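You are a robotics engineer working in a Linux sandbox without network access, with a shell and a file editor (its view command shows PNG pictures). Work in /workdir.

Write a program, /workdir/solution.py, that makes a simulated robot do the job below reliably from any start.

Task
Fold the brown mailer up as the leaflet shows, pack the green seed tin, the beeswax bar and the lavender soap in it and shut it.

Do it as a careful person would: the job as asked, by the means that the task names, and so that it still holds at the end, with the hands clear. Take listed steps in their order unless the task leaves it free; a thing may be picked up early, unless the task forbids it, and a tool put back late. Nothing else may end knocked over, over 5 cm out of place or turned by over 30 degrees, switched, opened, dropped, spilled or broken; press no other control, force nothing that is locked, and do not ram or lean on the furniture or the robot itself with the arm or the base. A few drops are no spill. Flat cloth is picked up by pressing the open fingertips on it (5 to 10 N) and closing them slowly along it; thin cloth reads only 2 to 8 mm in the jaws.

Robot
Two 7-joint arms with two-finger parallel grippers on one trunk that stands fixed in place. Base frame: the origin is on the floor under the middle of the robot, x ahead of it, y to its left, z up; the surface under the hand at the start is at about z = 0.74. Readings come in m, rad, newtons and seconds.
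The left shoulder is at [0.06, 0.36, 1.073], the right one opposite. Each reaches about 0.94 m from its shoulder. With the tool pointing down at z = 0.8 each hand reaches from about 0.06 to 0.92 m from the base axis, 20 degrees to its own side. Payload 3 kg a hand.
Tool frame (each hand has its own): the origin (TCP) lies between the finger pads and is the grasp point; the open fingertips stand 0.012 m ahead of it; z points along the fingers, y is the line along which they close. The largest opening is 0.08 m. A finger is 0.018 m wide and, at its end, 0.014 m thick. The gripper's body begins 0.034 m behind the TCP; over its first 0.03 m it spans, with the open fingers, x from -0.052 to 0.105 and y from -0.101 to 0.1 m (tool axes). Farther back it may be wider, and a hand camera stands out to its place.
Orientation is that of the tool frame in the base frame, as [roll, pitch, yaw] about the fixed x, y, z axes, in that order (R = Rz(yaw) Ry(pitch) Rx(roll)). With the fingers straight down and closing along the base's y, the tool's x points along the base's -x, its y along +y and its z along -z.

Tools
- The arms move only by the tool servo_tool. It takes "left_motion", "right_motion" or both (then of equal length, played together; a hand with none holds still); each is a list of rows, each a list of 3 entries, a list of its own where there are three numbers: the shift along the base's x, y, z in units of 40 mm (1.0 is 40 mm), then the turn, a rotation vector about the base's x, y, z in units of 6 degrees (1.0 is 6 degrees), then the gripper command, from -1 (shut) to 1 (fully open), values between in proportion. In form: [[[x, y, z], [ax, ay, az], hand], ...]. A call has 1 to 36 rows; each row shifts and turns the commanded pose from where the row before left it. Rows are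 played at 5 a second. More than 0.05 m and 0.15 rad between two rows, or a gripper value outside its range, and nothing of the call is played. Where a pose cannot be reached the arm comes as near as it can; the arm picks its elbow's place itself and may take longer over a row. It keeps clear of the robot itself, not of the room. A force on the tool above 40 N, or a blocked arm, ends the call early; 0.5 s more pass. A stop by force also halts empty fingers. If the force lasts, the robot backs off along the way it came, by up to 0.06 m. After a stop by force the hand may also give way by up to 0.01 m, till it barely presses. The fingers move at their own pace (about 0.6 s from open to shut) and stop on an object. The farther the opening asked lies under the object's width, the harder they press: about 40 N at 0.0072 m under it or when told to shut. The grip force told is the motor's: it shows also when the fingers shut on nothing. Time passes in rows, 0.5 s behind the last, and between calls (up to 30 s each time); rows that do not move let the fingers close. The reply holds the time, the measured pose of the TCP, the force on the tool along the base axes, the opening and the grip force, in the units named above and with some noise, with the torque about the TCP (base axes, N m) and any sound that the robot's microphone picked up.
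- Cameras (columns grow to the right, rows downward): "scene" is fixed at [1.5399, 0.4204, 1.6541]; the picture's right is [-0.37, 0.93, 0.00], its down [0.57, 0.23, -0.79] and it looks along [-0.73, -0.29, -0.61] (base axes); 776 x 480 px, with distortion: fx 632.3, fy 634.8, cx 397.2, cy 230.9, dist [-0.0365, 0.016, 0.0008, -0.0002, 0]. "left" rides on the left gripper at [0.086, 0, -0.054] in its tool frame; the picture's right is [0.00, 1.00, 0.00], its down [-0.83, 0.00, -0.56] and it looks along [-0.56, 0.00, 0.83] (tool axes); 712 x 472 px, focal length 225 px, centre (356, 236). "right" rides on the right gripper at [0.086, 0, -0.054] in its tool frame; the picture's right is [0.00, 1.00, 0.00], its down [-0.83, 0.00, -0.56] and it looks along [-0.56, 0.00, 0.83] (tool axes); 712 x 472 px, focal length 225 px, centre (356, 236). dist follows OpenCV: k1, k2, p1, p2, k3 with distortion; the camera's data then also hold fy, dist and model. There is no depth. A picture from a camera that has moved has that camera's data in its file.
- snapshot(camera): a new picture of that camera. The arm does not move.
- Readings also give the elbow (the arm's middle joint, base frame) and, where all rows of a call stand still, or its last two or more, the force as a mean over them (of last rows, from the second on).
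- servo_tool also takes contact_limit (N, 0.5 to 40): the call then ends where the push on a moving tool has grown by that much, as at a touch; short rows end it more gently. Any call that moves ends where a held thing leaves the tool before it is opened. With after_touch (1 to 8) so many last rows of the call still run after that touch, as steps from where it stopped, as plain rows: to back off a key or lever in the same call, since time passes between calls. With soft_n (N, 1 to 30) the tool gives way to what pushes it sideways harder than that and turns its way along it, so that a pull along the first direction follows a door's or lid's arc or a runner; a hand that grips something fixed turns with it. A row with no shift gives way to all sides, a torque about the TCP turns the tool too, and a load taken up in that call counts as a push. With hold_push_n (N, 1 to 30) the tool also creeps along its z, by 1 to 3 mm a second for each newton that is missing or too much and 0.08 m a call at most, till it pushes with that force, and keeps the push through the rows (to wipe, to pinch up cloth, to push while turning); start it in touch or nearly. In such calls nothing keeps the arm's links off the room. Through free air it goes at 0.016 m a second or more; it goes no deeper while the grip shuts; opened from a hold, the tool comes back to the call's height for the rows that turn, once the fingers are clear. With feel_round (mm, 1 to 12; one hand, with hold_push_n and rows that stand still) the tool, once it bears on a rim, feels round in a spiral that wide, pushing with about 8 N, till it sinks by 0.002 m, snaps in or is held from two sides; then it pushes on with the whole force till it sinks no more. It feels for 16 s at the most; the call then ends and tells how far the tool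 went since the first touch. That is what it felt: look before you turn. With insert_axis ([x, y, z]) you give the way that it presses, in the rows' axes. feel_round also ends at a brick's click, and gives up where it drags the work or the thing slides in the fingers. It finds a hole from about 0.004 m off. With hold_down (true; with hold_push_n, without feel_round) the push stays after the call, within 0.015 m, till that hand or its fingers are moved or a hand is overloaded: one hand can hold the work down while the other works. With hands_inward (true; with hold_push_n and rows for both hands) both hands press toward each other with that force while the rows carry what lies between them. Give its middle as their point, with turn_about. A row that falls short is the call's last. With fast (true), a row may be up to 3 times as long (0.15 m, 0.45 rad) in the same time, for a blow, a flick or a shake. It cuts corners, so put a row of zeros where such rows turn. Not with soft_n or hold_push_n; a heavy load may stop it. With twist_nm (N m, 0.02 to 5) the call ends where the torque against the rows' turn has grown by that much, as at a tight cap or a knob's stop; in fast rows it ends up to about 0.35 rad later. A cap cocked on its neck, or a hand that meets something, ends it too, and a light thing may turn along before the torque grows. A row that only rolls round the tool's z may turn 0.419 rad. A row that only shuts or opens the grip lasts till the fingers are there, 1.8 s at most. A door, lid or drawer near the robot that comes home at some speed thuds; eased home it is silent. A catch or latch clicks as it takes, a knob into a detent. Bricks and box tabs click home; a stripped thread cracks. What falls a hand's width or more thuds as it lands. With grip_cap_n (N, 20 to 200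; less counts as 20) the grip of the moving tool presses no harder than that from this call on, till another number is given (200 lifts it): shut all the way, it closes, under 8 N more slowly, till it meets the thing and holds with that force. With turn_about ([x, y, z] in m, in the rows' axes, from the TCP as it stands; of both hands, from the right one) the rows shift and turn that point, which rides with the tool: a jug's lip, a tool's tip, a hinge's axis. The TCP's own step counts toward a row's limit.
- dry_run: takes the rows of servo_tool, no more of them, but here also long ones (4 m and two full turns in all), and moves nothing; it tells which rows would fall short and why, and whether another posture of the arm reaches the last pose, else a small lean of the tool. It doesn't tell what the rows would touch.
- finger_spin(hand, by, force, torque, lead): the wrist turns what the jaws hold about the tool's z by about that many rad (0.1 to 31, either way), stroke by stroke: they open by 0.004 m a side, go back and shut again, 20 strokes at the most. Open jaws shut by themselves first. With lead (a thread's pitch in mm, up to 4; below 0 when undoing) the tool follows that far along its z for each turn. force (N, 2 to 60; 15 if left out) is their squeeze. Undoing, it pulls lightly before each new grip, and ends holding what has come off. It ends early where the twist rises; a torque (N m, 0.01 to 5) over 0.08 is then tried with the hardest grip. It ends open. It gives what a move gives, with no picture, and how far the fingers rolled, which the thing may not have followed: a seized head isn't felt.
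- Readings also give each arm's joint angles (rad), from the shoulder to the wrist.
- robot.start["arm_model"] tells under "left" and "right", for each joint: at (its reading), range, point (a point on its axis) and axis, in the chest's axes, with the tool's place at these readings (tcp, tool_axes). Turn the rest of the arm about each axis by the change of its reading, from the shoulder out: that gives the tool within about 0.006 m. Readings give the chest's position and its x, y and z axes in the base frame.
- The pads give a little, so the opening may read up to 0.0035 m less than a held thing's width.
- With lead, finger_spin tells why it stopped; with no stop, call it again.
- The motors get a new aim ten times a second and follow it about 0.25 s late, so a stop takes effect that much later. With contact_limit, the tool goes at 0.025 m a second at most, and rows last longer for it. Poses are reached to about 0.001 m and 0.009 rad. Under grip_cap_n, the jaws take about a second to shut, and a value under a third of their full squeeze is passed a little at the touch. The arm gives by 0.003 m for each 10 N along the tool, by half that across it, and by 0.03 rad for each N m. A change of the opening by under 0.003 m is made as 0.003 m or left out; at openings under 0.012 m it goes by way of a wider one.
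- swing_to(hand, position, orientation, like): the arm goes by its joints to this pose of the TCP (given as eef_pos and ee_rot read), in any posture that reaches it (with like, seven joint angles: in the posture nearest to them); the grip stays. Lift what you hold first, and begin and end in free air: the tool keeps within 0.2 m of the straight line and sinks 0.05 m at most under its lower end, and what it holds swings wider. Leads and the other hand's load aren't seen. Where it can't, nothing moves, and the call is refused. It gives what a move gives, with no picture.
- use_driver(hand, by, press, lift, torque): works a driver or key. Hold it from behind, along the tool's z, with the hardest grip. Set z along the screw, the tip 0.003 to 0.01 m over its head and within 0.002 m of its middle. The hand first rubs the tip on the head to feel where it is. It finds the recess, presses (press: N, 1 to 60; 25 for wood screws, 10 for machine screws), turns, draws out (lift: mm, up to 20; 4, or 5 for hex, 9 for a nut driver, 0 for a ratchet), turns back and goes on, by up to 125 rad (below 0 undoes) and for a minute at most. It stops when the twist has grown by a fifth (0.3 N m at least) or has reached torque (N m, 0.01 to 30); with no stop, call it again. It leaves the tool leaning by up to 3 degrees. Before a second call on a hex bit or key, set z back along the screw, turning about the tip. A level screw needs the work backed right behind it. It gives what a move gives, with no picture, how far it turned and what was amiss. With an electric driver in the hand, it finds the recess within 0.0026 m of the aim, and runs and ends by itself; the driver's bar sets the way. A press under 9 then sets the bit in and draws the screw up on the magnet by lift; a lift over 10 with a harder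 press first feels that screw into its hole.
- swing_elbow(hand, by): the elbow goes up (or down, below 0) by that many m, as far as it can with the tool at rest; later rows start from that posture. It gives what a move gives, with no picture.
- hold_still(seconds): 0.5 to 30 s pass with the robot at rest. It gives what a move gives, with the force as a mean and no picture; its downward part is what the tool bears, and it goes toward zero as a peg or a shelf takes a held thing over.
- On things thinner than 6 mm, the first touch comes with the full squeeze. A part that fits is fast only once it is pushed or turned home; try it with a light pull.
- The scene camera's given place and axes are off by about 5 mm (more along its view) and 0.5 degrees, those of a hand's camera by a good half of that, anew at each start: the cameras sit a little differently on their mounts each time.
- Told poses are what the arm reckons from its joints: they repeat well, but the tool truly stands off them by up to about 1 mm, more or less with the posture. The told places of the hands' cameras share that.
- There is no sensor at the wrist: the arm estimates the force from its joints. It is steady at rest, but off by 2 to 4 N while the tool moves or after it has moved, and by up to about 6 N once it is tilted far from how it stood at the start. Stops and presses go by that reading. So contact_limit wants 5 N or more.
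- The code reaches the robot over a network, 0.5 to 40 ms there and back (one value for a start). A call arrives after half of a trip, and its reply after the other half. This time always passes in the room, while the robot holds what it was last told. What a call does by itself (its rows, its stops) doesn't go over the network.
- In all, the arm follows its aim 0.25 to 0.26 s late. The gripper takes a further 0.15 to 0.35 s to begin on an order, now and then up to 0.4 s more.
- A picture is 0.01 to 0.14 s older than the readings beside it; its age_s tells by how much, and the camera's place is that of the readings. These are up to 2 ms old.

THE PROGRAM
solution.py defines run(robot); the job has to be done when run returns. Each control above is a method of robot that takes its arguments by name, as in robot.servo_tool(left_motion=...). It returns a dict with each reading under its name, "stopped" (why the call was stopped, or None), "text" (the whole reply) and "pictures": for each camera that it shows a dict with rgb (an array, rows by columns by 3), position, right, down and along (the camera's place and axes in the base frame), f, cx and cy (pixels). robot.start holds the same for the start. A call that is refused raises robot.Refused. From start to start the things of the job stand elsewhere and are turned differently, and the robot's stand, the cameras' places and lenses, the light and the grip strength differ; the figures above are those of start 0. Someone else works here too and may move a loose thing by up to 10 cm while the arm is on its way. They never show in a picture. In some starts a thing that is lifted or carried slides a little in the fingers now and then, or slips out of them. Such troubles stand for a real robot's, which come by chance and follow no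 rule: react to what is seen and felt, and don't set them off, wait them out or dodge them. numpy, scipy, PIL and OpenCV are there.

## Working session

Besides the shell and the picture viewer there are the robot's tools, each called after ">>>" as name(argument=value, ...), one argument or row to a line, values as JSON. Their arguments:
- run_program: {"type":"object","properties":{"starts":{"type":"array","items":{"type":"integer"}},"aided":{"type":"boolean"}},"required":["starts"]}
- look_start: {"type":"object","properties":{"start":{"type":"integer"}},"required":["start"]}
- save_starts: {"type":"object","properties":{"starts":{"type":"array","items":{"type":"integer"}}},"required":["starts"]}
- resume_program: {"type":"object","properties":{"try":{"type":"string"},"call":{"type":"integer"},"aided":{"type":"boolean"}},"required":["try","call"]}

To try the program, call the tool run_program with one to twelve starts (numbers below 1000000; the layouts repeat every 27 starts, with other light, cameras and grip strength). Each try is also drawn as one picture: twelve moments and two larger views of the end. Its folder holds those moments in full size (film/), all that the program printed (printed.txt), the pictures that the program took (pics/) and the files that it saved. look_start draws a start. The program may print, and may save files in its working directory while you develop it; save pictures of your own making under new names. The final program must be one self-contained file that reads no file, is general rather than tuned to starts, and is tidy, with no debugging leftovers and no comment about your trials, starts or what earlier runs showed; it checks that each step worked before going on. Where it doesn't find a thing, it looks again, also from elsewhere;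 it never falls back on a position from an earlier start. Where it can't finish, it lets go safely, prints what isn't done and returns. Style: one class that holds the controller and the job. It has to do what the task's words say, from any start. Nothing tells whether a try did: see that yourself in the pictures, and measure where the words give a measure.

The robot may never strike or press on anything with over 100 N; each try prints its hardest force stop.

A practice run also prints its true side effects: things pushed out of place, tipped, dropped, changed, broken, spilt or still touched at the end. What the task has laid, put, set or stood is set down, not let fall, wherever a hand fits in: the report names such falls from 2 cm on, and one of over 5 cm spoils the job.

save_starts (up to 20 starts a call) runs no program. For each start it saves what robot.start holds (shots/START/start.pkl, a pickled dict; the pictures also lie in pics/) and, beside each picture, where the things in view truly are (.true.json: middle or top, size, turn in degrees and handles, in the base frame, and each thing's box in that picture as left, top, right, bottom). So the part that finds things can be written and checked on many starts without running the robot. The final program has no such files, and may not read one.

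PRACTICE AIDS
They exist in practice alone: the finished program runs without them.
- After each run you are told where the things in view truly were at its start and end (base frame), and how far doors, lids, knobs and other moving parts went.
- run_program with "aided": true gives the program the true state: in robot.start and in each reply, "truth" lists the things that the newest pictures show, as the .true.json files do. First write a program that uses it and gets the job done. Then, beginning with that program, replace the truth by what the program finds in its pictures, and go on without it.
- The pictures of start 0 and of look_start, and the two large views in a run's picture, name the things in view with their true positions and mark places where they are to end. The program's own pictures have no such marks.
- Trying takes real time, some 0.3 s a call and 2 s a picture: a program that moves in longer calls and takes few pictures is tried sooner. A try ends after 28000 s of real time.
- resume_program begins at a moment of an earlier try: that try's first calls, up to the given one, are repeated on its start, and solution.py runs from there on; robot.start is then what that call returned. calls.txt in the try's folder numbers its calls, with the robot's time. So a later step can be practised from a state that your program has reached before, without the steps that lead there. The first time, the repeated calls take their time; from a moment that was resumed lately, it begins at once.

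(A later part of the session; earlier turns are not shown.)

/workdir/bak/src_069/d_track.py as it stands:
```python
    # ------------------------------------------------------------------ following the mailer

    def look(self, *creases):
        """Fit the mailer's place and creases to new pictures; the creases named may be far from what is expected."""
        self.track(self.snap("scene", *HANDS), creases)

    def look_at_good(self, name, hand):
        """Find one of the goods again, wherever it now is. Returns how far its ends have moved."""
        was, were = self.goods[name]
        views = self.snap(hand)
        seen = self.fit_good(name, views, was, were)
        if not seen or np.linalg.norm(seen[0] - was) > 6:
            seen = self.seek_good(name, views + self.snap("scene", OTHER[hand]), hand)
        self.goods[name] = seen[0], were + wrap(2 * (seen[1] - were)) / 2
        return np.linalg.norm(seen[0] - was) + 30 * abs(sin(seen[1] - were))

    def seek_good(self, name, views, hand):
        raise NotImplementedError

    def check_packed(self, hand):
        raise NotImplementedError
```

```bash
cd /workdir; cat src/b_core.py
```

```text
class MailerJob:
    def __init__(self, robot):
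        self.robot = robot
        self.reply = robot.start
        self.limits = np.array(robot.start["arm_model"]["left"]["range"]).T
        self.aim = {hand: self.pose(hand) for hand in HANDS}
        self.gap = {hand: self.opening(hand) for hand in HANDS}
        self.mounts = {camera: np.zeros(6) for camera in ("scene",) + HANDS}
        self.wood = {camera: np.zeros(3) for camera in self.mounts}
        self.state = np.zeros(3 + len(CREASES))
        self.goods = {}
        self.packed = []
        self.held = self.pressing = self.work_place = None
        self.leaflet = self.support = self.bare = self.clutter = self.siding = None

    # ------------------------------------------------------------------ readings

    def pose(self, hand):
        axes = Rotation.from_euler("xyz", self.reply[hand + "_ee_rot"]).as_matrix()
        return np.array(self.reply[hand + "_eef_pos"]) * 1000 - TABLE * UP + TIP * axes[:, 2], axes

    def joints(self, hand):
        return np.array(self.reply[hand + "_joint angles"])

    def opening(self, hand):
        return self.reply[hand + "_finger_gap"] * 1000

    @property
    def centre(self):
        return np.array([*self.state[:2], 0.0])

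    @property
    def yaw(self):
        return self.state[2]

    def angle(self, crease):
        return self.state[3 + CREASES.index(crease)]

    def expect(self, angles):
        for crease, angle in angles.items():
            self.state[3 + CREASES.index(crease)] = angle

    def world(self, pose):
        """A pose given about the mailer, in the world."""
        spin = turn(z=self.yaw)
        return (self.centre + spin @ pose[0], spin @ pose[1], *pose[2:])

    def local(self, point):
        return (point - self.centre) @ turn(z=self.yaw)

    def footprint(self, shift=0):
        return self.stencil([panel[3] for panel in PANELS.values()], self.centre + shift, self.yaw)

    def folded(self):
        """For each panel, the turn and shift that take it from the flat blank to its place in the world."""
        places = {"floor": (turn(z=self.yaw), self.centre)}
        for crease, angle in zip(CREASES, self.state[3:]):
            parent, point, way, _ = PANELS[crease]
            spin, shift = places[parent]
            fold, point = turn(way[1] * angle, -way[0] * angle), np.array([*point, 1.5])
            places[crease] = spin @ fold, shift + spin @ (point - fold @ point)
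        return places

    def rims(self):
        return np.hstack([RIMS[name] @ spin.T + shift for name, (spin, shift) in self.folded().items()])

    def card_points(self):
        """World points along the rims of all panels."""
        return np.vstack([RIMS[name][0, RIMS[name][0, :, 2] > 0] @ spin.T + shift for name, (spin, shift) in self.folded().items()])

    # ------------------------------------------------------------------ the arms' shape

    @staticmethod
    def chain(hand, joints):
        """The frames of the seven links and of the fingertips."""
        frame = np.eye(4)
        frame[:3, 3] = SHOULDER[hand]
        frames = []
        for (a, d, twist), angle in zip(LINKS, SENSE[hand] * joints + (0, 0, 0, 0, 0, np.pi, 0)):
            c, s, ct, st = np.cos(angle), np.sin(angle), 1 - abs(twist) / 90, twist / 90
            frame = frame @ [[c, -s, 0, a], [s * ct, c * ct, -st, -st * d], [s * st, c * st, ct, ct * d], [0, 0, 0, 1]]
            frames.append(frame)
        return np.array(frames + [frame @ [[-1, 0, 0, 0], [0, -1, 0, 0], [0, 0, 1, WRIST], [0, 0, 0, 1]]])

    @staticmethod
    def hand_spheres(gap=0.0):
        """Spheres (x, y, z, radius) about the fingertips that cover fingers, gripper, camera and wrist."""
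        body = [(0, y, z, 22) for y in np.linspace(-80, 80, 7) for z in (-68, -100)]
        fingers = [(0, side * (gap / 2 + radius * 0.85), z, radius)
                   for side in (-1, 1) for z, radius in ((-8, 8), (-21, 10), (-36, 13))]
        camera = [(95, 0, -80, 21), (60, 0, -98, 12), (-42, -8, -62, 11), (-42, 8, -62, 11), (-42, 0, -82, 13)]
        return np.array(body + fingers + camera + [(0, 0, z, 45) for z in (-150, -190, -230, -265)])

    def hand_at(self, tip, axes, gap=0.0):
        balls = self.hand_spheres(gap)
        return np.c_[tip + balls[:, :3] @ axes.T, balls[:, 3]]

    def spheres(self, hand, joints, gap=0.0):
        """World spheres that cover a whole arm; the left arm is the right one's mirror image."""
        side = 1 if hand == "right" else -1
        frames = self.chain(hand, joints)
        links = {
            2: [(0, 0, z, 62) for z in (-220, -165, -110, -50)],
            3: [(0, 0, z, 62) for z in (-60, 0, 60)],
            4: [(0, 0, z, 60) for z in (-310, -260, -210)] + [(0, side * 78, z, 35) for z in (-200, -150, -100, -50)]
               + [(0, side * 75, 0, 52)],
            5: [(0, 0, 0, 52), (45, 20, 0, 52)],
            7: self.hand_spheres(gap),
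        }
        return np.vstack([np.c_[np.array(balls)[:, :3] @ frames[link, :3, :3].T + frames[link, :3, 3], np.array(balls)[:, 3]]
                          for link, balls in links.items()])

    def solve(self, hand, pose, joints, rounds=40):
        """Joints that reach a pose by least steps, as the robot's own controller takes them, and the miss."""
        for _ in range(rounds):
            frames = self.chain(hand, joints)
            tip = frames[7, :3, 3]
            error = np.r_[pose[0] - tip, 3.5 * turn_between(frames[7, :3, :3], pose[1])]
            miss = np.linalg.norm(error)
            if miss < 0.5:
                break
            axes = frames[:7, :3, 2] * SENSE[hand][:, None]
            rates = np.c_[np.cross(axes, tip - frames[:7, :3, 3]), 200 * axes].T
            step = rates.T @ np.linalg.solve(rates @ rates.T + 100 * np.eye(6), error * min(1, 80 / miss))
            joints = np.clip(joints + step, *self.limits)
        return joints, miss

    @staticmethod
    def spare_reach(hand, tips, axes):
        """How much farther from the shoulder the wrist could be with the fingertips at these places."""
        wrist = tips - WRIST * axes[:, 2] - SHOULDER[hand]
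        along = wrist @ axes[:, 2]
        across = np.linalg.norm(wrist - along[..., None] * axes[:, 2], axis=-1)
        return 719 - np.hypot(along, across - 88)

    def room(self, points, but=()):
        """How far world points are from the leaflet, the clutter and the loose goods."""
        room = np.maximum(self.at(self.clutter, points), points[..., 2] - CLUTTER)
        if self.leaflet:
            width, depth, height = LEAFLET
            x, y, z = np.moveaxis((points - self.leaflet[0]) @ turn(z=self.leaflet[1]), -1, 0)
            face = (z * depth - y * height) / np.hypot(depth, height)
            room = np.minimum(room, np.max([np.abs(x) - width / 2, face, z - height, y - depth - 50], 0))
        for name, (centre, yaw) in self.goods.items():
            if name not in (*but, *self.packed, self.held):
                beyond = np.abs((points - centre) @ turn(z=yaw)) - np.multiply(GOODS[name][0], (0.5, 0.5, 1))
                room = np.minimum(room, np.linalg.norm(beyond.clip(0), axis=-1))
        return room

    def hand_room(self, tips, axes, gap=0.0, but=()):
        """The room round a hand with its fingertips at each of these places."""
        balls = self.hand_spheres(gap)
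        return (self.room(np.asarray(tips)[..., None, :] + balls[:, :3] @ axes.T, but) - balls[:, 3]).min(-1)

    @staticmethod
    def apart(these, those):
        """For each of these spheres, its distance from the nearest of those."""
        return (np.linalg.norm(these[:, None, :3] - those[:, :3], axis=2) - those[:, 3]).min(1) - these[:, 3]

    def fixtures(self, hand):
        """Spheres over both shoulders' columns, the other shoulder and the mailer."""
        columns = [(*SHOULDER[side][:2], z, 70) for side in HANDS for z in (20, 100, 180)] + [(*SHOULDER[OTHER[hand]], 90)]
        card = self.card_points()
        return np.vstack([columns, np.c_[card, np.full(len(card), 4)]])

    def surroundings(self, hand):
        other = OTHER[hand]
        return np.vstack([self.spheres(other, self.joints(other), self.gap[other]), self.fixtures(hand)])

    def clearances(self, balls, around):
        """For each sphere of an arm beyond its shoulder, the distance from anything else."""
        return np.min([self.apart(balls, around), np.minimum(self.room(balls[:, :3]), balls[:, 2]) - balls[:, 3]], 0)[2:]

    @staticmethod
    def narrow(room):
        return max(0, 50 - room) ** 2 / 10

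    def follow(self, hand, joints, way, around):
        """What it costs to servo through poses from these joints, and the arm's spheres at each of them."""
        miss, free, inward, shapes = 0.0, np.inf, 0.0, []
        for pose in way:
            joints, error = self.solve(hand, pose, joints, 15)
            miss, free, inward = max(miss, error), min(free, np.abs(joints - self.limits).min()), max(inward, -joints[2])
            shapes.append(self.spheres(hand, joints, self.gap[hand]))
        room = min(self.clearances(balls[:ARM], around).min() for balls in shapes)
        return 30 * miss + max(0, 28 - 100 * free) ** 2 / 8 + 80 * inward ** 2 + self.narrow(room), np.array(shapes)

    def postures(self, hand, way, around):
        """Postures in which to begin a way, the plainest first: cost, joints and the spheres along the way."""
        heading = np.radians(bearing(way[0][0] - SHOULDER[hand])) * SENSE[hand][0]
        for wrist, swivel in itertools.product((0, 2, -2), (0, 0.7, -0.7, 1.4)):
            seed = np.array([heading - 0.8 * swivel, 0.3 + 0.4 * abs(swivel), swivel, 1.9, wrist, 0.9, 0])
            seed[6] = np.radians(bearing(way[0][1][:, 0] @ self.chain(hand, seed)[7, :3, :3])) * SENSE[hand][6]
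            seed[6] = np.clip((seed[6] - self.limits[:, 6].mean() + np.pi) % (2 * np.pi) - np.pi + self.limits[:, 6].mean(), *self.limits[:, 6])
            joints, _ = self.solve(hand, way[0], seed)
            cost, shapes = self.follow(hand, joints, way, around)
            cost += 8 * abs(swivel) + 3 * abs(wrist) + np.abs(joints - self.joints(hand)).max()
            yield cost, joints, shapes

    def effort(self, hand, way):
        """The cost of a way in its best posture, with the other arm out of the way."""
        return min(option[0] for option in self.postures(hand, way, self.fixtures(hand)))

    def posture(self, hand, way, partner=()):
        """The cost and the joints of the best posture for a way that leaves room for the other hand's coming one."""
        other = OTHER[hand]
        partners = list(self.postures(other, partner, self.fixtures(other))) if partner else []
        options = []
        for cost, joints, mine in self.postures(hand, way, self.fixtures(hand) if partner else self.surroundings(hand)):
            cost += min([more + self.narrow(min(self.apart(np.vstack(these[:, :ARM]), np.vstack(those)).min()
                                                for these, those in ((mine, theirs), (theirs, mine))))
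                         for more, _, theirs in partners], default=0)
            options.append((cost, joints))
            if cost < 8:
                break
        return min(options, key=lambda option: option[0])

    # ------------------------------------------------------------------ moving

    def move(self, left=(), right=(), step=30.0, sweep=7.0, retries=2, **options):
        """Servo through world poses, both hands in time. Returns why the robot stopped early, if it did."""
        ways = {hand: way for hand, way in zip(HANDS, (left, right)) if len(way)}
        rows, heading = {hand: [] for hand in ways}, []
        for index in range(max(map(len, ways.values()))):
            legs = {}
            for hand, way in ways.items():
                (was, were), (tip, axes, *gap) = self.aim[hand], way[min(index, len(way) - 1)]
                legs[hand] = tip - was - TIP * (axes - were)[:, 2], turn_between(were, axes)
                self.aim[hand], self.gap[hand] = (np.array(tip, float), axes), gap[0] if gap else self.gap[hand]
            size = max(max(np.linalg.norm(shift) / step, np.linalg.norm(spin) / sweep) for shift, spin in legs.values())
            count = int(size + 0.999) or 1
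            heading += [index] * count
            for hand, (shift, spin) in legs.items():
                rows[hand] += [[(shift / count / 40).tolist(), (spin / count / 6).tolist(), min(self.gap[hand] / 40 - 1, 1)]] * count
        for first in range(0, len(heading), 36):
            self.reply = self.robot.servo_tool(**{hand + "_motion": rows[hand][first:first + 36] for hand in rows}, **options)
            stop, aims = self.reply["stopped"], dict(self.aim)
            if not stop:
                continue
            touched = "as much as was asked" in stop or "left the tool" in stop
            self.aim.update({hand: self.pose(hand) for hand in (ways if touched else HANDS)})
            if touched:
                return stop
            snagged = re.search(rf"row (\d+) \({self.pressing} hand\)", stop)
            if not snagged or not retries:
                raise RuntimeError(stop)
            if self.pressing not in ways:
                self.go(self.pressing, aims[self.pressing], step=4, retries=0)
            index = heading[min(first + int(snagged[1]), len(heading)) - 1]
            return self.move(left[index:] or left[-1:], right[index:] or right[-1:], step, sweep, retries - 1, **options)
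        for hand in ways:
            if np.linalg.norm(self.pose(hand)[0] - self.aim[hand][0]) > 16:
                raise RuntimeError(f"the {hand} hand fell short")
        return None

    def go(self, hand, *way, **options):
        return self.move(**{hand: way}, **options)

    def work(self, hand, *way, **options):
        """Servo through poses given about the mailer."""
        return self.go(hand, *map(self.world, way), **options)

    def shift(self, hand, by=(0, 0, 0), back=0.0, **options):
        """Move a hand by a world vector and back along its fingers."""
        tip, axes = self.aim[hand]
        return self.go(hand, (tip + by - back * axes[:, 2], axes), **options)

    def grip(self, hand, gap, force=200):
        self.go(hand, (*self.aim[hand], gap), grip_cap_n=force)

    def wait(self, seconds):
        self.reply = self.robot.hold_still(seconds=seconds)
        if self.reply["stopped"]:
            raise RuntimeError(self.reply["stopped"])

    def press(self, hand, force, axes=None):
        """Press the fingertips straight down on flat card, by aiming so far under it that the arm gives."""
        tip, were = self.aim[hand]
        self.pressing = hand
        for _ in range(2):
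            level = min(self.pose(hand)[0][2], 5.5)
            self.go(hand, (np.array([*tip[:2], level - force / STIFFNESS]), were if axes is None else axes), step=4, sweep=3)
        if self.pose(hand)[0][2] > 10:
            raise RuntimeError(f"the {hand} hand is not pressing on flat card")

    def lift_off(self, height):
        """Raise the hand that presses on the card."""
        tip, axes = self.aim[self.pressing]
        self.go(self.pressing, (np.array([*tip[:2], 10]), axes), (np.array([*tip[:2], 10 + height]), axes), step=12)
        self.pressing = None

    def let_go(self, hand, gap=30, back=50):
        """Open and draw back; shutting the jaws there tells whether the card has clung to a finger."""
        tip, axes = self.aim[hand]
        for _ in range(4):
            self.grip(hand, gap)
            self.go(hand, *[(tip - distance * axes[:, 2], axes) for distance in (4, 10, 18, 28, back)], step=16)
            self.grip(hand, 0, 20)
            if self.opening(hand) < 1.2:
                return
            self.go(hand, (tip, axes), step=8, contact_limit=8)
        raise RuntimeError(f"the card clings to the {hand} hand")

    def travel(self, hand, *way, partner=()):
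        """Swing to the first of these world poses, in the posture that suits them all, and as high as is needed."""
        around = self.surroundings(hand)
        goal = self.posture(hand, way, partner)[1]

        def room_at(joints):
            return self.clearances(self.spheres(hand, joints, self.gap[hand]), around).min()

        routes = []
        for heights in ((0, 0), (150, 0), (150, 150), (260, 0), (0, 260), (260, 260), (350, 350), (450, 450)):
            ends = [(tip + max(0, height - tip[2]) * UP, axes) for (tip, axes, *_), height in zip((self.aim[hand], way[0]), heights)]
            (start, miss), (end, other_miss) = (self.solve(hand, *pair) for pair in zip(ends, (self.joints(hand), goal)))
            path = [np.linspace(self.joints(hand), start, 4)[2:] if heights[0] else [], np.linspace(start, end, 14)[1:-1],
                    np.linspace(end, goal, 4)[:2] if heights[1] else []]
            room = min(map(room_at, itertools.chain(*path)))
            tips, line = np.array([self.chain(hand, joints)[7, :3, 3] for joints in path[1]]), np.linspace(ends[0][0], ends[1][0], 20)
            if tips[:, 2].min() < line[:, 2].min() - 35 or np.linalg.norm(tips[:, None] - line, axis=2).min(1).max() > 180:
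                room = min(room, line[:, 2].min() - 50 - LEAFLET[2])  # the robot will find a way of its own
            routes.append((min(room, 25) - 5 * max(miss + other_miss - 1, 0), ends, end))
            if routes[-1][0] >= 25:
                break
        for room, (start, (tip, axes)), joints in sorted(routes, key=lambda route: -route[0]):
            if room < min(0, room_at(self.joints(hand))):
                break
            if np.linalg.norm(start[0] - self.aim[hand][0]) > 1:
                self.go(hand, start, step=40)
            try:
                self.reply = self.robot.swing_to(
                    hand=hand, position=((tip - TIP * axes[:, 2] + TABLE * UP) / 1000).tolist(),
                    orientation=Rotation.from_matrix(axes).as_euler("xyz").tolist(), like=joints.tolist())
            except self.robot.Refused:
                continue
            if self.reply["stopped"]:
                raise RuntimeError(self.reply["stopped"])
            self.aim[hand] = self.pose(hand)
            if np.linalg.norm(tip - way[0][0]) > 1 or way[0][2:] not in ((), (self.gap[hand],)):
                self.go(hand, way[0], step=40)
            return
        raise RuntimeError(f"no free way for the {hand} hand")

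    def come(self, hand, *way, partner=()):
        """Travel to the first of these poses about the mailer."""
        self.travel(hand, *map(self.world, way), partner=[self.world(pose) for pose in partner])

    def park(self, *hands, wide=False):
        """Take hands up and aside, the higher one first: with their cameras on the mailer, or out of the other's way."""
        for hand in sorted(hands, key=lambda hand: -self.aim[hand][0][2]):
            side = SIDE[hand]
            y = side * max(side * self.centre[1] + 230, 380 if wide else -np.inf)
            tip = np.array([min(self.centre[0] - 60, 520), y, 330 if wide else 300])
            if np.linalg.norm(tip - self.aim[hand][0]) > 40 or self.aim[hand][1][2, 2] > -0.99:
                self.travel(hand, (tip, down(110 * side)))
```

```bash
cd /workdir; cat src/c_see.py src/d_track.py
```

```text
    # ------------------------------------------------------------------ pictures

    def view(self, camera, picture):
        """A picture as two log chromas and log brightness, with its camera; the arms are blanked out."""
        light = np.log(cv2.GaussianBlur(picture["rgb"].astype(np.float32), (0, 0), 0.6) + 6)
        red, green, blue = cv2.split(light)
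        view = {
            "camera": camera,
            "tone": cv2.merge([red - green, green - blue, green]),
            "place": np.array(picture["position"]) * 1000 - TABLE * UP,
            "axes": np.array([picture["right"], picture["down"], picture["along"]], float),
            "focal": np.array([picture["f"], picture.get("fy", picture["f"])]),
            "centre": np.array([picture["cx"], picture["cy"]]) - 0.5,
            "dist": picture.get("dist", (0, 0, 0, 0, 0)),
        }
        place, axes = self.eye(view)
        arms = np.zeros(green.shape, np.uint8)
        ring = np.c_[cos(np.arange(0, 360, 30)), sin(np.arange(0, 360, 30))]
        for *middle, radius in np.vstack([self.spheres(hand, self.joints(hand), self.opening(hand)) for hand in HANDS]):
            ray, radius = middle - place, radius + 4
            depth = np.linalg.norm(ray)
            if ray @ axes[2] > radius:
                across = np.linalg.svd(ray[None])[2][1:] * radius / np.sqrt(1 - (radius / depth) ** 2)
                cv2.fillConvexPoly(arms, np.int32(self.project(view, middle + ring @ across)), 1)
        view["tone"][arms > 0] = np.nan
        return view

    def snap(self, *cameras):
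        return [self.view(camera, self.robot.snapshot(camera=camera)["pictures"][camera]) for camera in cameras]

    def eye(self, view):
        """Where the camera of a view truly stands and how it is turned, by its calibrated mount."""
        mount = self.mounts[view["camera"]]
        return view["place"] + mount[:3] @ view["axes"], turn(*mount[3:]) @ view["axes"]

    def project(self, view, points):
        place, axes = self.eye(view)
        local = (points - place) @ axes.T
        x, y = np.moveaxis(local[..., :2] / np.maximum(local[..., 2:], 1e-3), -1, 0).clip(-3, 3)
        k1, k2, p1, p2, k3 = view["dist"]
        r = x * x + y * y
        radial = 1 + r * (k1 + r * (k2 + r * k3))
        bent = [x * radial + 2 * p1 * x * y + p2 * (r + 2 * x * x), y * radial + 2 * p2 * x * y + p1 * (r + 2 * y * y)]
        return np.stack(bent, -1) * view["focal"] + view["centre"]

    @staticmethod
    def sample(view, pixels):
        """The tones at a two-dimensional array of pixels; NaN outside the picture."""
        return cv2.remap(view["tone"], pixels.astype(np.float32), None, cv2.INTER_LINEAR, borderValue=(np.nan,) * 3)

    def plan_view(self, view, height=0.0):
        """The view laid flat on the level plane at this height."""
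        return self.sample(view, self.project(view, PLANE + height * UP))

    @staticmethod
    def stencil(shapes, centre, yaw, shape=GRID.shape[:2], origin=GRID[0, 0]):
        """The cells that these outlines cover when they lie at centre, turned by yaw."""
        mask = np.zeros(shape, np.uint8)
        for outline in shapes:
            cells = (np.array(outline, float) @ turn(z=yaw)[:2, :2].T + centre[:2] - origin) / CELL
            cv2.fillPoly(mask, [np.round(cells[:, ::-1] * 16).astype(np.int32)], 1, shift=4)
        return mask > 0

    @staticmethod
    def distance_to(mask):
        return cv2.distanceTransform((~mask).astype(np.uint8), cv2.DIST_L2, 5) * CELL

    @staticmethod
    def at(field, points):
        """The values of an orthophoto map at world points."""
        cells = np.round((points[..., :2] - GRID[0, 0]) / CELL).astype(int).clip(0, np.array(field.shape[:2]) - 1)
        return field[cells[..., 0], cells[..., 1]]

    @staticmethod
    def oblong(length, width, y=0.0):
        return [(sx * length / 2, y + sy * width / 2) for sx, sy in ((1, 1), (-1, 1), (-1, -1), (1, -1))]

    def match(self, layers, yaws, allowed):
        """The best place and turn of a pattern. Each layer is a map with the outlines it should fill and avoid."""
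        reach = max(np.abs(outline).max() for _, inside, _ in layers for outline in inside) * 1.42
        half = int(reach / CELL)
        frame = dict(shape=(2 * half + 1,) * 2, origin=-half * CELL)
        best = (-np.inf, None, None)
        for yaw in yaws:
            score = 0
            for field, inside, without in layers:
                kernel = self.stencil(inside, np.zeros(2), yaw, **frame) & ~self.stencil(without, np.zeros(2), yaw, **frame)
                score += cv2.filter2D(np.float32(field), -1, np.float32(kernel / kernel.sum()), borderType=cv2.BORDER_CONSTANT)
            cell = np.unravel_index(np.where(allowed, score, -9).argmax(), score.shape)
            if score[cell] / len(layers) > best[0]:
                best = (score[cell] / len(layers), np.append(GRID[cell], 0.0), yaw)
        return best

    # ------------------------------------------------------------------ the table and what stands on it

    def find_blank(self, views):
        """Search the whole table for the flat blank, which is lighter and yellower than the wood."""
        middle = np.linalg.norm(GRID - (600, 80), axis=2) < 350
        card, told = np.zeros((2, *GRID.shape[:2]))
        for view in views:
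            tone = self.plan_view(view)
            brown = np.linalg.norm(tone[..., :2] - (0.2, 0.27), axis=2) < 0.17
            if (brown & middle).sum() > 1000:
                tan = (tone[..., 1] - tone[..., 0]) / 0.2 + tone[..., 2] / 0.8
                card += np.where(brown, (2 * (tan - np.percentile(tan[brown & middle], 30)) - 0.5).clip(0, 1), 0)
                told += np.where(brown, 1, 0.2 * np.isfinite(tan))
        card /= np.maximum(told, 0.2)
        outlines = [panel[3] for panel in PANELS.values()]
        grown = [np.add(outline, shift) for outline in outlines for shift in self.oblong(36, 36)]
        score, centre, yaw = self.match([(card, outlines, []), (1 - card, grown, outlines)], range(-180, 180, 3),
                                        np.linalg.norm(GRID, axis=2) < 1000)
        if score < 0.62:
            return False
        self.state[:3] = *centre[:2], yaw
        return True

    def map_table(self, views):
        """Find the table top, the leaflet and whatever else stands on it."""
        blank = self.distance_to(self.footprint())
        around = (blank > 10) & (blank < 70)
        tones = [self.plan_view(view) for view in views]
        for camera in self.wood:
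            seen = np.vstack([tone[around] for view, tone in zip(views, tones) if view["camera"] == camera])
            self.wood[camera] = np.nanmedian(seen, 0) if np.isfinite(seen).any() else self.wood[camera]
        tones = np.array([cv2.GaussianBlur(tone, (3, 3), 0) - self.wood[view["camera"]] for view, tone in zip(views, tones)])
        wood = (np.abs(tones[..., :2]).max(-1) < 0.09) & (np.abs(tones[..., 2] + 0.15) < 0.65)
        self.bare = self.share(wood, tones)
        top = np.uint8((wood.sum(0) >= 2) & (self.bare >= 0.4))
        top = cv2.morphologyEx(top | np.uint8(blank < 8), cv2.MORPH_OPEN, np.ones((7, 7), np.uint8))
        parts = cv2.connectedComponents(top)[1]
        top = parts == self.at(parts, self.centre)
        cells = np.argwhere(top & (blank > 10))[:, ::-1].astype(np.int32)
        table = cv2.fillConvexPoly(np.zeros(top.shape, np.uint8), cv2.convexHull(cells), 1) > 0
        self.support = self.distance_to(~table)
        self.find_leaflet(views, (blank < 350) & table)
        return table & ~top

    def map_clutter(self, covered):
        """Whatever covers the table is clutter, unless it is one of the goods or the leaflet hides it."""
        width = LEAFLET[0] / 2
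        for name, (centre, yaw) in self.goods.items():
            covered &= ~self.stencil([self.oblong(*np.add(GOODS[name][0][:2], 44))], centre, yaw)
        if self.leaflet:
            covered &= ~self.stencil([[(-width - 20, -25), (width + 20, -25), (width + 500, 400), (-width - 500, 400)]], *self.leaflet)
        covered = cv2.morphologyEx(np.uint8(covered & (self.support > 12)), cv2.MORPH_OPEN, np.ones((7, 7), np.uint8))
        self.clutter = self.distance_to(covered > 0)

    def find_leaflet(self, views, allowed):
        """Match the leaflet's white border along its foot, sides and top; it leans away from its foot."""
        def white(height):
            tones = np.array([self.plan_view(view, height) - self.wood[view["camera"]] for view in views])
            return self.share(self.pale(tones), tones)

        width, depth, height = LEAFLET
        foot, waist, head = white(6), white(height / 3), white(height - 10)
        inner, outer = ([self.oblong(width + more, 10, depth / 3)] for more in (-20, 40))
        sheet = [self.oblong(width, 10, depth / 3)]
        layers = [(foot, [self.oblong(width, 8, 5)], []), (1 - foot, [self.oblong(width, 12, -10)], []),
                  (self.bare, [self.oblong(width, 12, -12)], []), (head, [self.oblong(width, 8, depth - 8)], []),
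                  (waist, sheet, inner), (1 - waist, outer, [self.oblong(width + 8, 14, depth / 3)])]
        score, centre, yaw = self.match(layers, range(-180, 180, 2), allowed)
        self.leaflet = (centre, yaw) if score > 0.55 else None

    @staticmethod
    def share(test, tones):
        """Of the views that show each cell, the share in which it passes a test."""
        return test.sum(0) / np.maximum(np.isfinite(tones[..., 0]).sum(0), 1)

    @staticmethod
    def pale(tones):
        return (tones[..., 0] + tones[..., 1] < -0.22) & (tones[..., 2] > 0.15)

    @staticmethod
    def coloured(tones, name):
        """Where tones, taken against the table's, have the colour of one of the goods."""
        _, chroma, least = GOODS[name]
        return (tones[..., chroma] / least > 1) & (np.abs(tones[..., 1 - chroma]) < 0.25) & (tones[..., 2] > -1.2)

    def find_good(self, name, views, allowed):
        """Search these views for one of the goods: its colour, in its shape, amid table or card."""
        length, width, height = GOODS[name][0]
        tones = np.array([self.plan_view(view, height) - self.wood[view["camera"]] for view in views])
        whole = self.oblong(length, width)
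        band = [self.oblong(26, width + 4)] if name == "beeswax bar" else []
        layers = [(self.share(self.coloured(tones, name), tones), [whole], band)] * 2
        layers += [(self.share(np.abs(tones[..., :2]).max(-1) < 0.13, tones),
                    [self.oblong(length + 44, width + 44)], [self.oblong(length + 20, width + 20)])]
        if band:
            layers += [(self.share(self.pale(tones), tones), [self.oblong(18, width - 8)], [])]
        score, centre, yaw = self.match(layers, range(0, 180, 6), allowed)
        return (centre, yaw) if score > 0.55 else None

    def fit_good(self, name, views, centre, yaw):
        """Fit the outline of one of the goods to its colour; None where it is not there."""
        size = np.array(GOODS[name][0], float)
        corners = np.array(list(itertools.product((-0.5, 0.5), (-0.5, 0.5), (0, 1)))) * size
        ways = np.array([cos(np.arange(0, 360, 15)), sin(np.arange(0, 360, 15))])
        seen = []
        for view in views:
            near = self.project(view, (corners * (1.5, 1.7, 1)) @ turn(z=yaw).T + centre)
            if near.min() < -20 or (near.max(0) > np.array(view["tone"].shape[1::-1]) + 20).any():
                continue
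            mask = cv2.fillConvexPoly(np.zeros(view["tone"].shape[:2], np.uint8), cv2.convexHull(np.int32(near)), 1)
            area = mask.sum()
            mask = cv2.medianBlur(mask & self.coloured(view["tone"] - self.wood[view["camera"]], name), 3)
            if mask.sum() > 0.13 * area:
                seen.append((view, (np.argwhere(mask)[:, ::-1] @ ways).max(0)))
        if not seen:
            return None

        def misses(p):
            body = corners @ turn(z=p[2]).T + (p[0], p[1], centre[2])
            return np.concatenate([(self.project(view, body) @ ways).max(0) - extent for view, extent in seen])

        fit = least_squares(misses, (*centre[:2], yaw), loss="cauchy", f_scale=2.0)
        return np.array([*fit.x[:2], centre[2]]), fit.x[2]

    # ------------------------------------------------------------------ following the mailer

    def in_sight(self, view, points):
        """Which of these world points the card does not hide from a camera."""
        eye = self.eye(view)[0]
        clear = np.ones(len(points), bool)
        for name, (spin, shift) in self.folded().items():
            start, end = (points - shift) @ spin, (eye - shift) @ spin
            share = ((3 * (end[2] > 1.5) - start[:, 2]) / (end[2] - start[:, 2]))[:, None]
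            hit = start[:, :2] + share * (end[:2] - start[:, :2])
            clear &= (np.abs(share[:, 0] - 0.5) > 0.5) | (hit @ BOUNDS[name][:, :2].T > BOUNDS[name][:, 2]).any(1)
        return clear

    def outline(self, view, points, ahead):
        """Where edges lie in a view: pixels, pixels per mm along them, their normals and pixels per mm across."""
        pixels = self.project(view, points)
        along = self.project(view, ahead) - pixels
        normals = along[..., ::-1] * (1, -1) / (np.linalg.norm(along, axis=-1, keepdims=True) + 1e-9)
        place, axes = self.eye(view)
        return pixels, along, normals, view["focal"][0] / np.maximum((points - place) @ axes[2], 20)[..., None]

    def contrast(self, view, pixels, step):
        """How clearly, from 0 to 1, a view shows a change across these pixels; NaN where it shows nothing."""
        change = (self.sample(view, pixels + step) - self.sample(view, pixels - step)) ** 2 @ np.float32([CW, CW, 1])
        return change / (change + C0 ** 2)

    def fit(self, views, unknowns, scales):
        """Draw the model's edges onto those in the views. An unknown is an array, an index and how unsure it is."""
        stiffness = np.array([1 / unsure ** 2 for *_, unsure in unknowns])
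        moved = np.zeros(len(unknowns))
        offsets, taps = np.linspace(-3, 3, 25), np.linspace(-6, 6, 5)
        for scale in scales:
            points, ahead, beside = self.rims()
            seen = [self.in_sight(view, beside) for view in views]
            lines = [self.outline(view, points[mask], ahead[mask]) for view, mask in zip(views, seen)]
            profiles, widths, rates = [], [], []
            for view, (pixels, along, normals, size) in zip(views, lines):
                width = np.hypot(scale * size, W0)
                grid = pixels[:, None, None] + (normals * width)[:, None, None] * offsets[:, None, None] + along[:, None, None] * taps[:, None]
                step = (normals * np.maximum(ST, width / 3))[:, None]
                profiles.append(self.contrast(view, grid.reshape(len(grid), -1, 2), step).reshape(grid.shape[:3]).mean(2))
                widths.append(width[:, 0])
            for array, index, _ in unknowns:
                array[index] += 0.1
                nudged = self.rims()[0]
                rates.append(np.concatenate([((self.project(view, nudged[mask]) - line[0]) * line[2]).sum(1)
                                             for view, mask, line in zip(views, seen, lines)]) / 0.1)
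                array[index] -= 0.1
            profiles, rates = np.vstack(profiles), np.array(rates).T / np.concatenate(widths)[:, None]
            shown = np.isfinite(profiles).all(1)
            profiles, rates, change = profiles[shown] ** PW, rates[shown], np.zeros(len(unknowns))
            for _ in range(12):
                pull = profiles * np.exp(-(offsets - (rates @ change)[:, None]) ** 2 / 2)
                trust = DW / (pull.sum(1) + OUT)
                change = np.linalg.solve((rates.T * trust * pull.sum(1)) @ rates + np.diag(stiffness),
                                         rates.T @ (trust * (pull @ offsets)) - stiffness * moved)
            moved += change
            for (array, index, _), amount in zip(unknowns, change):
                array[index] += amount

    def calibrate(self, views):
        """Find how the cameras sit on their mounts, from their views of the flat blank."""
        unknowns = [(self.state, index, 20) for index in range(3)]
        for camera, mount in self.mounts.items():
            unknowns += [(mount, index, (5 if index < 3 else 0.5) / (1 if camera == "scene" else 1.7)) for index in range(6)]
        self.fit(views, unknowns, (8, 5, 3, 2, 1, 0.6, 0.6))

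    def look(self, *creases):
        """Fit the mailer's place and creases to new pictures; the creases named may be far from what is expected."""
        self.track(self.snap("scene", *HANDS), creases)

    def look_at_good(self, name, hand):
        """Find one of the goods again, wherever it now is. Returns how far its ends have moved."""
        was, were = self.goods[name]
        views = self.snap(hand)
        seen = self.fit_good(name, views, was, were)
        if not seen or np.linalg.norm(seen[0] - was) > 6:
            seen = self.seek_good(name, views + self.snap("scene", OTHER[hand]), hand)
        self.goods[name] = seen[0], were + wrap(2 * (seen[1] - were)) / 2
        return np.linalg.norm(seen[0] - was) + 30 * abs(sin(seen[1] - were))

    def seek_good(self, name, views, hand):
        raise NotImplementedError

    def check_packed(self, hand):
        raise NotImplementedError
```

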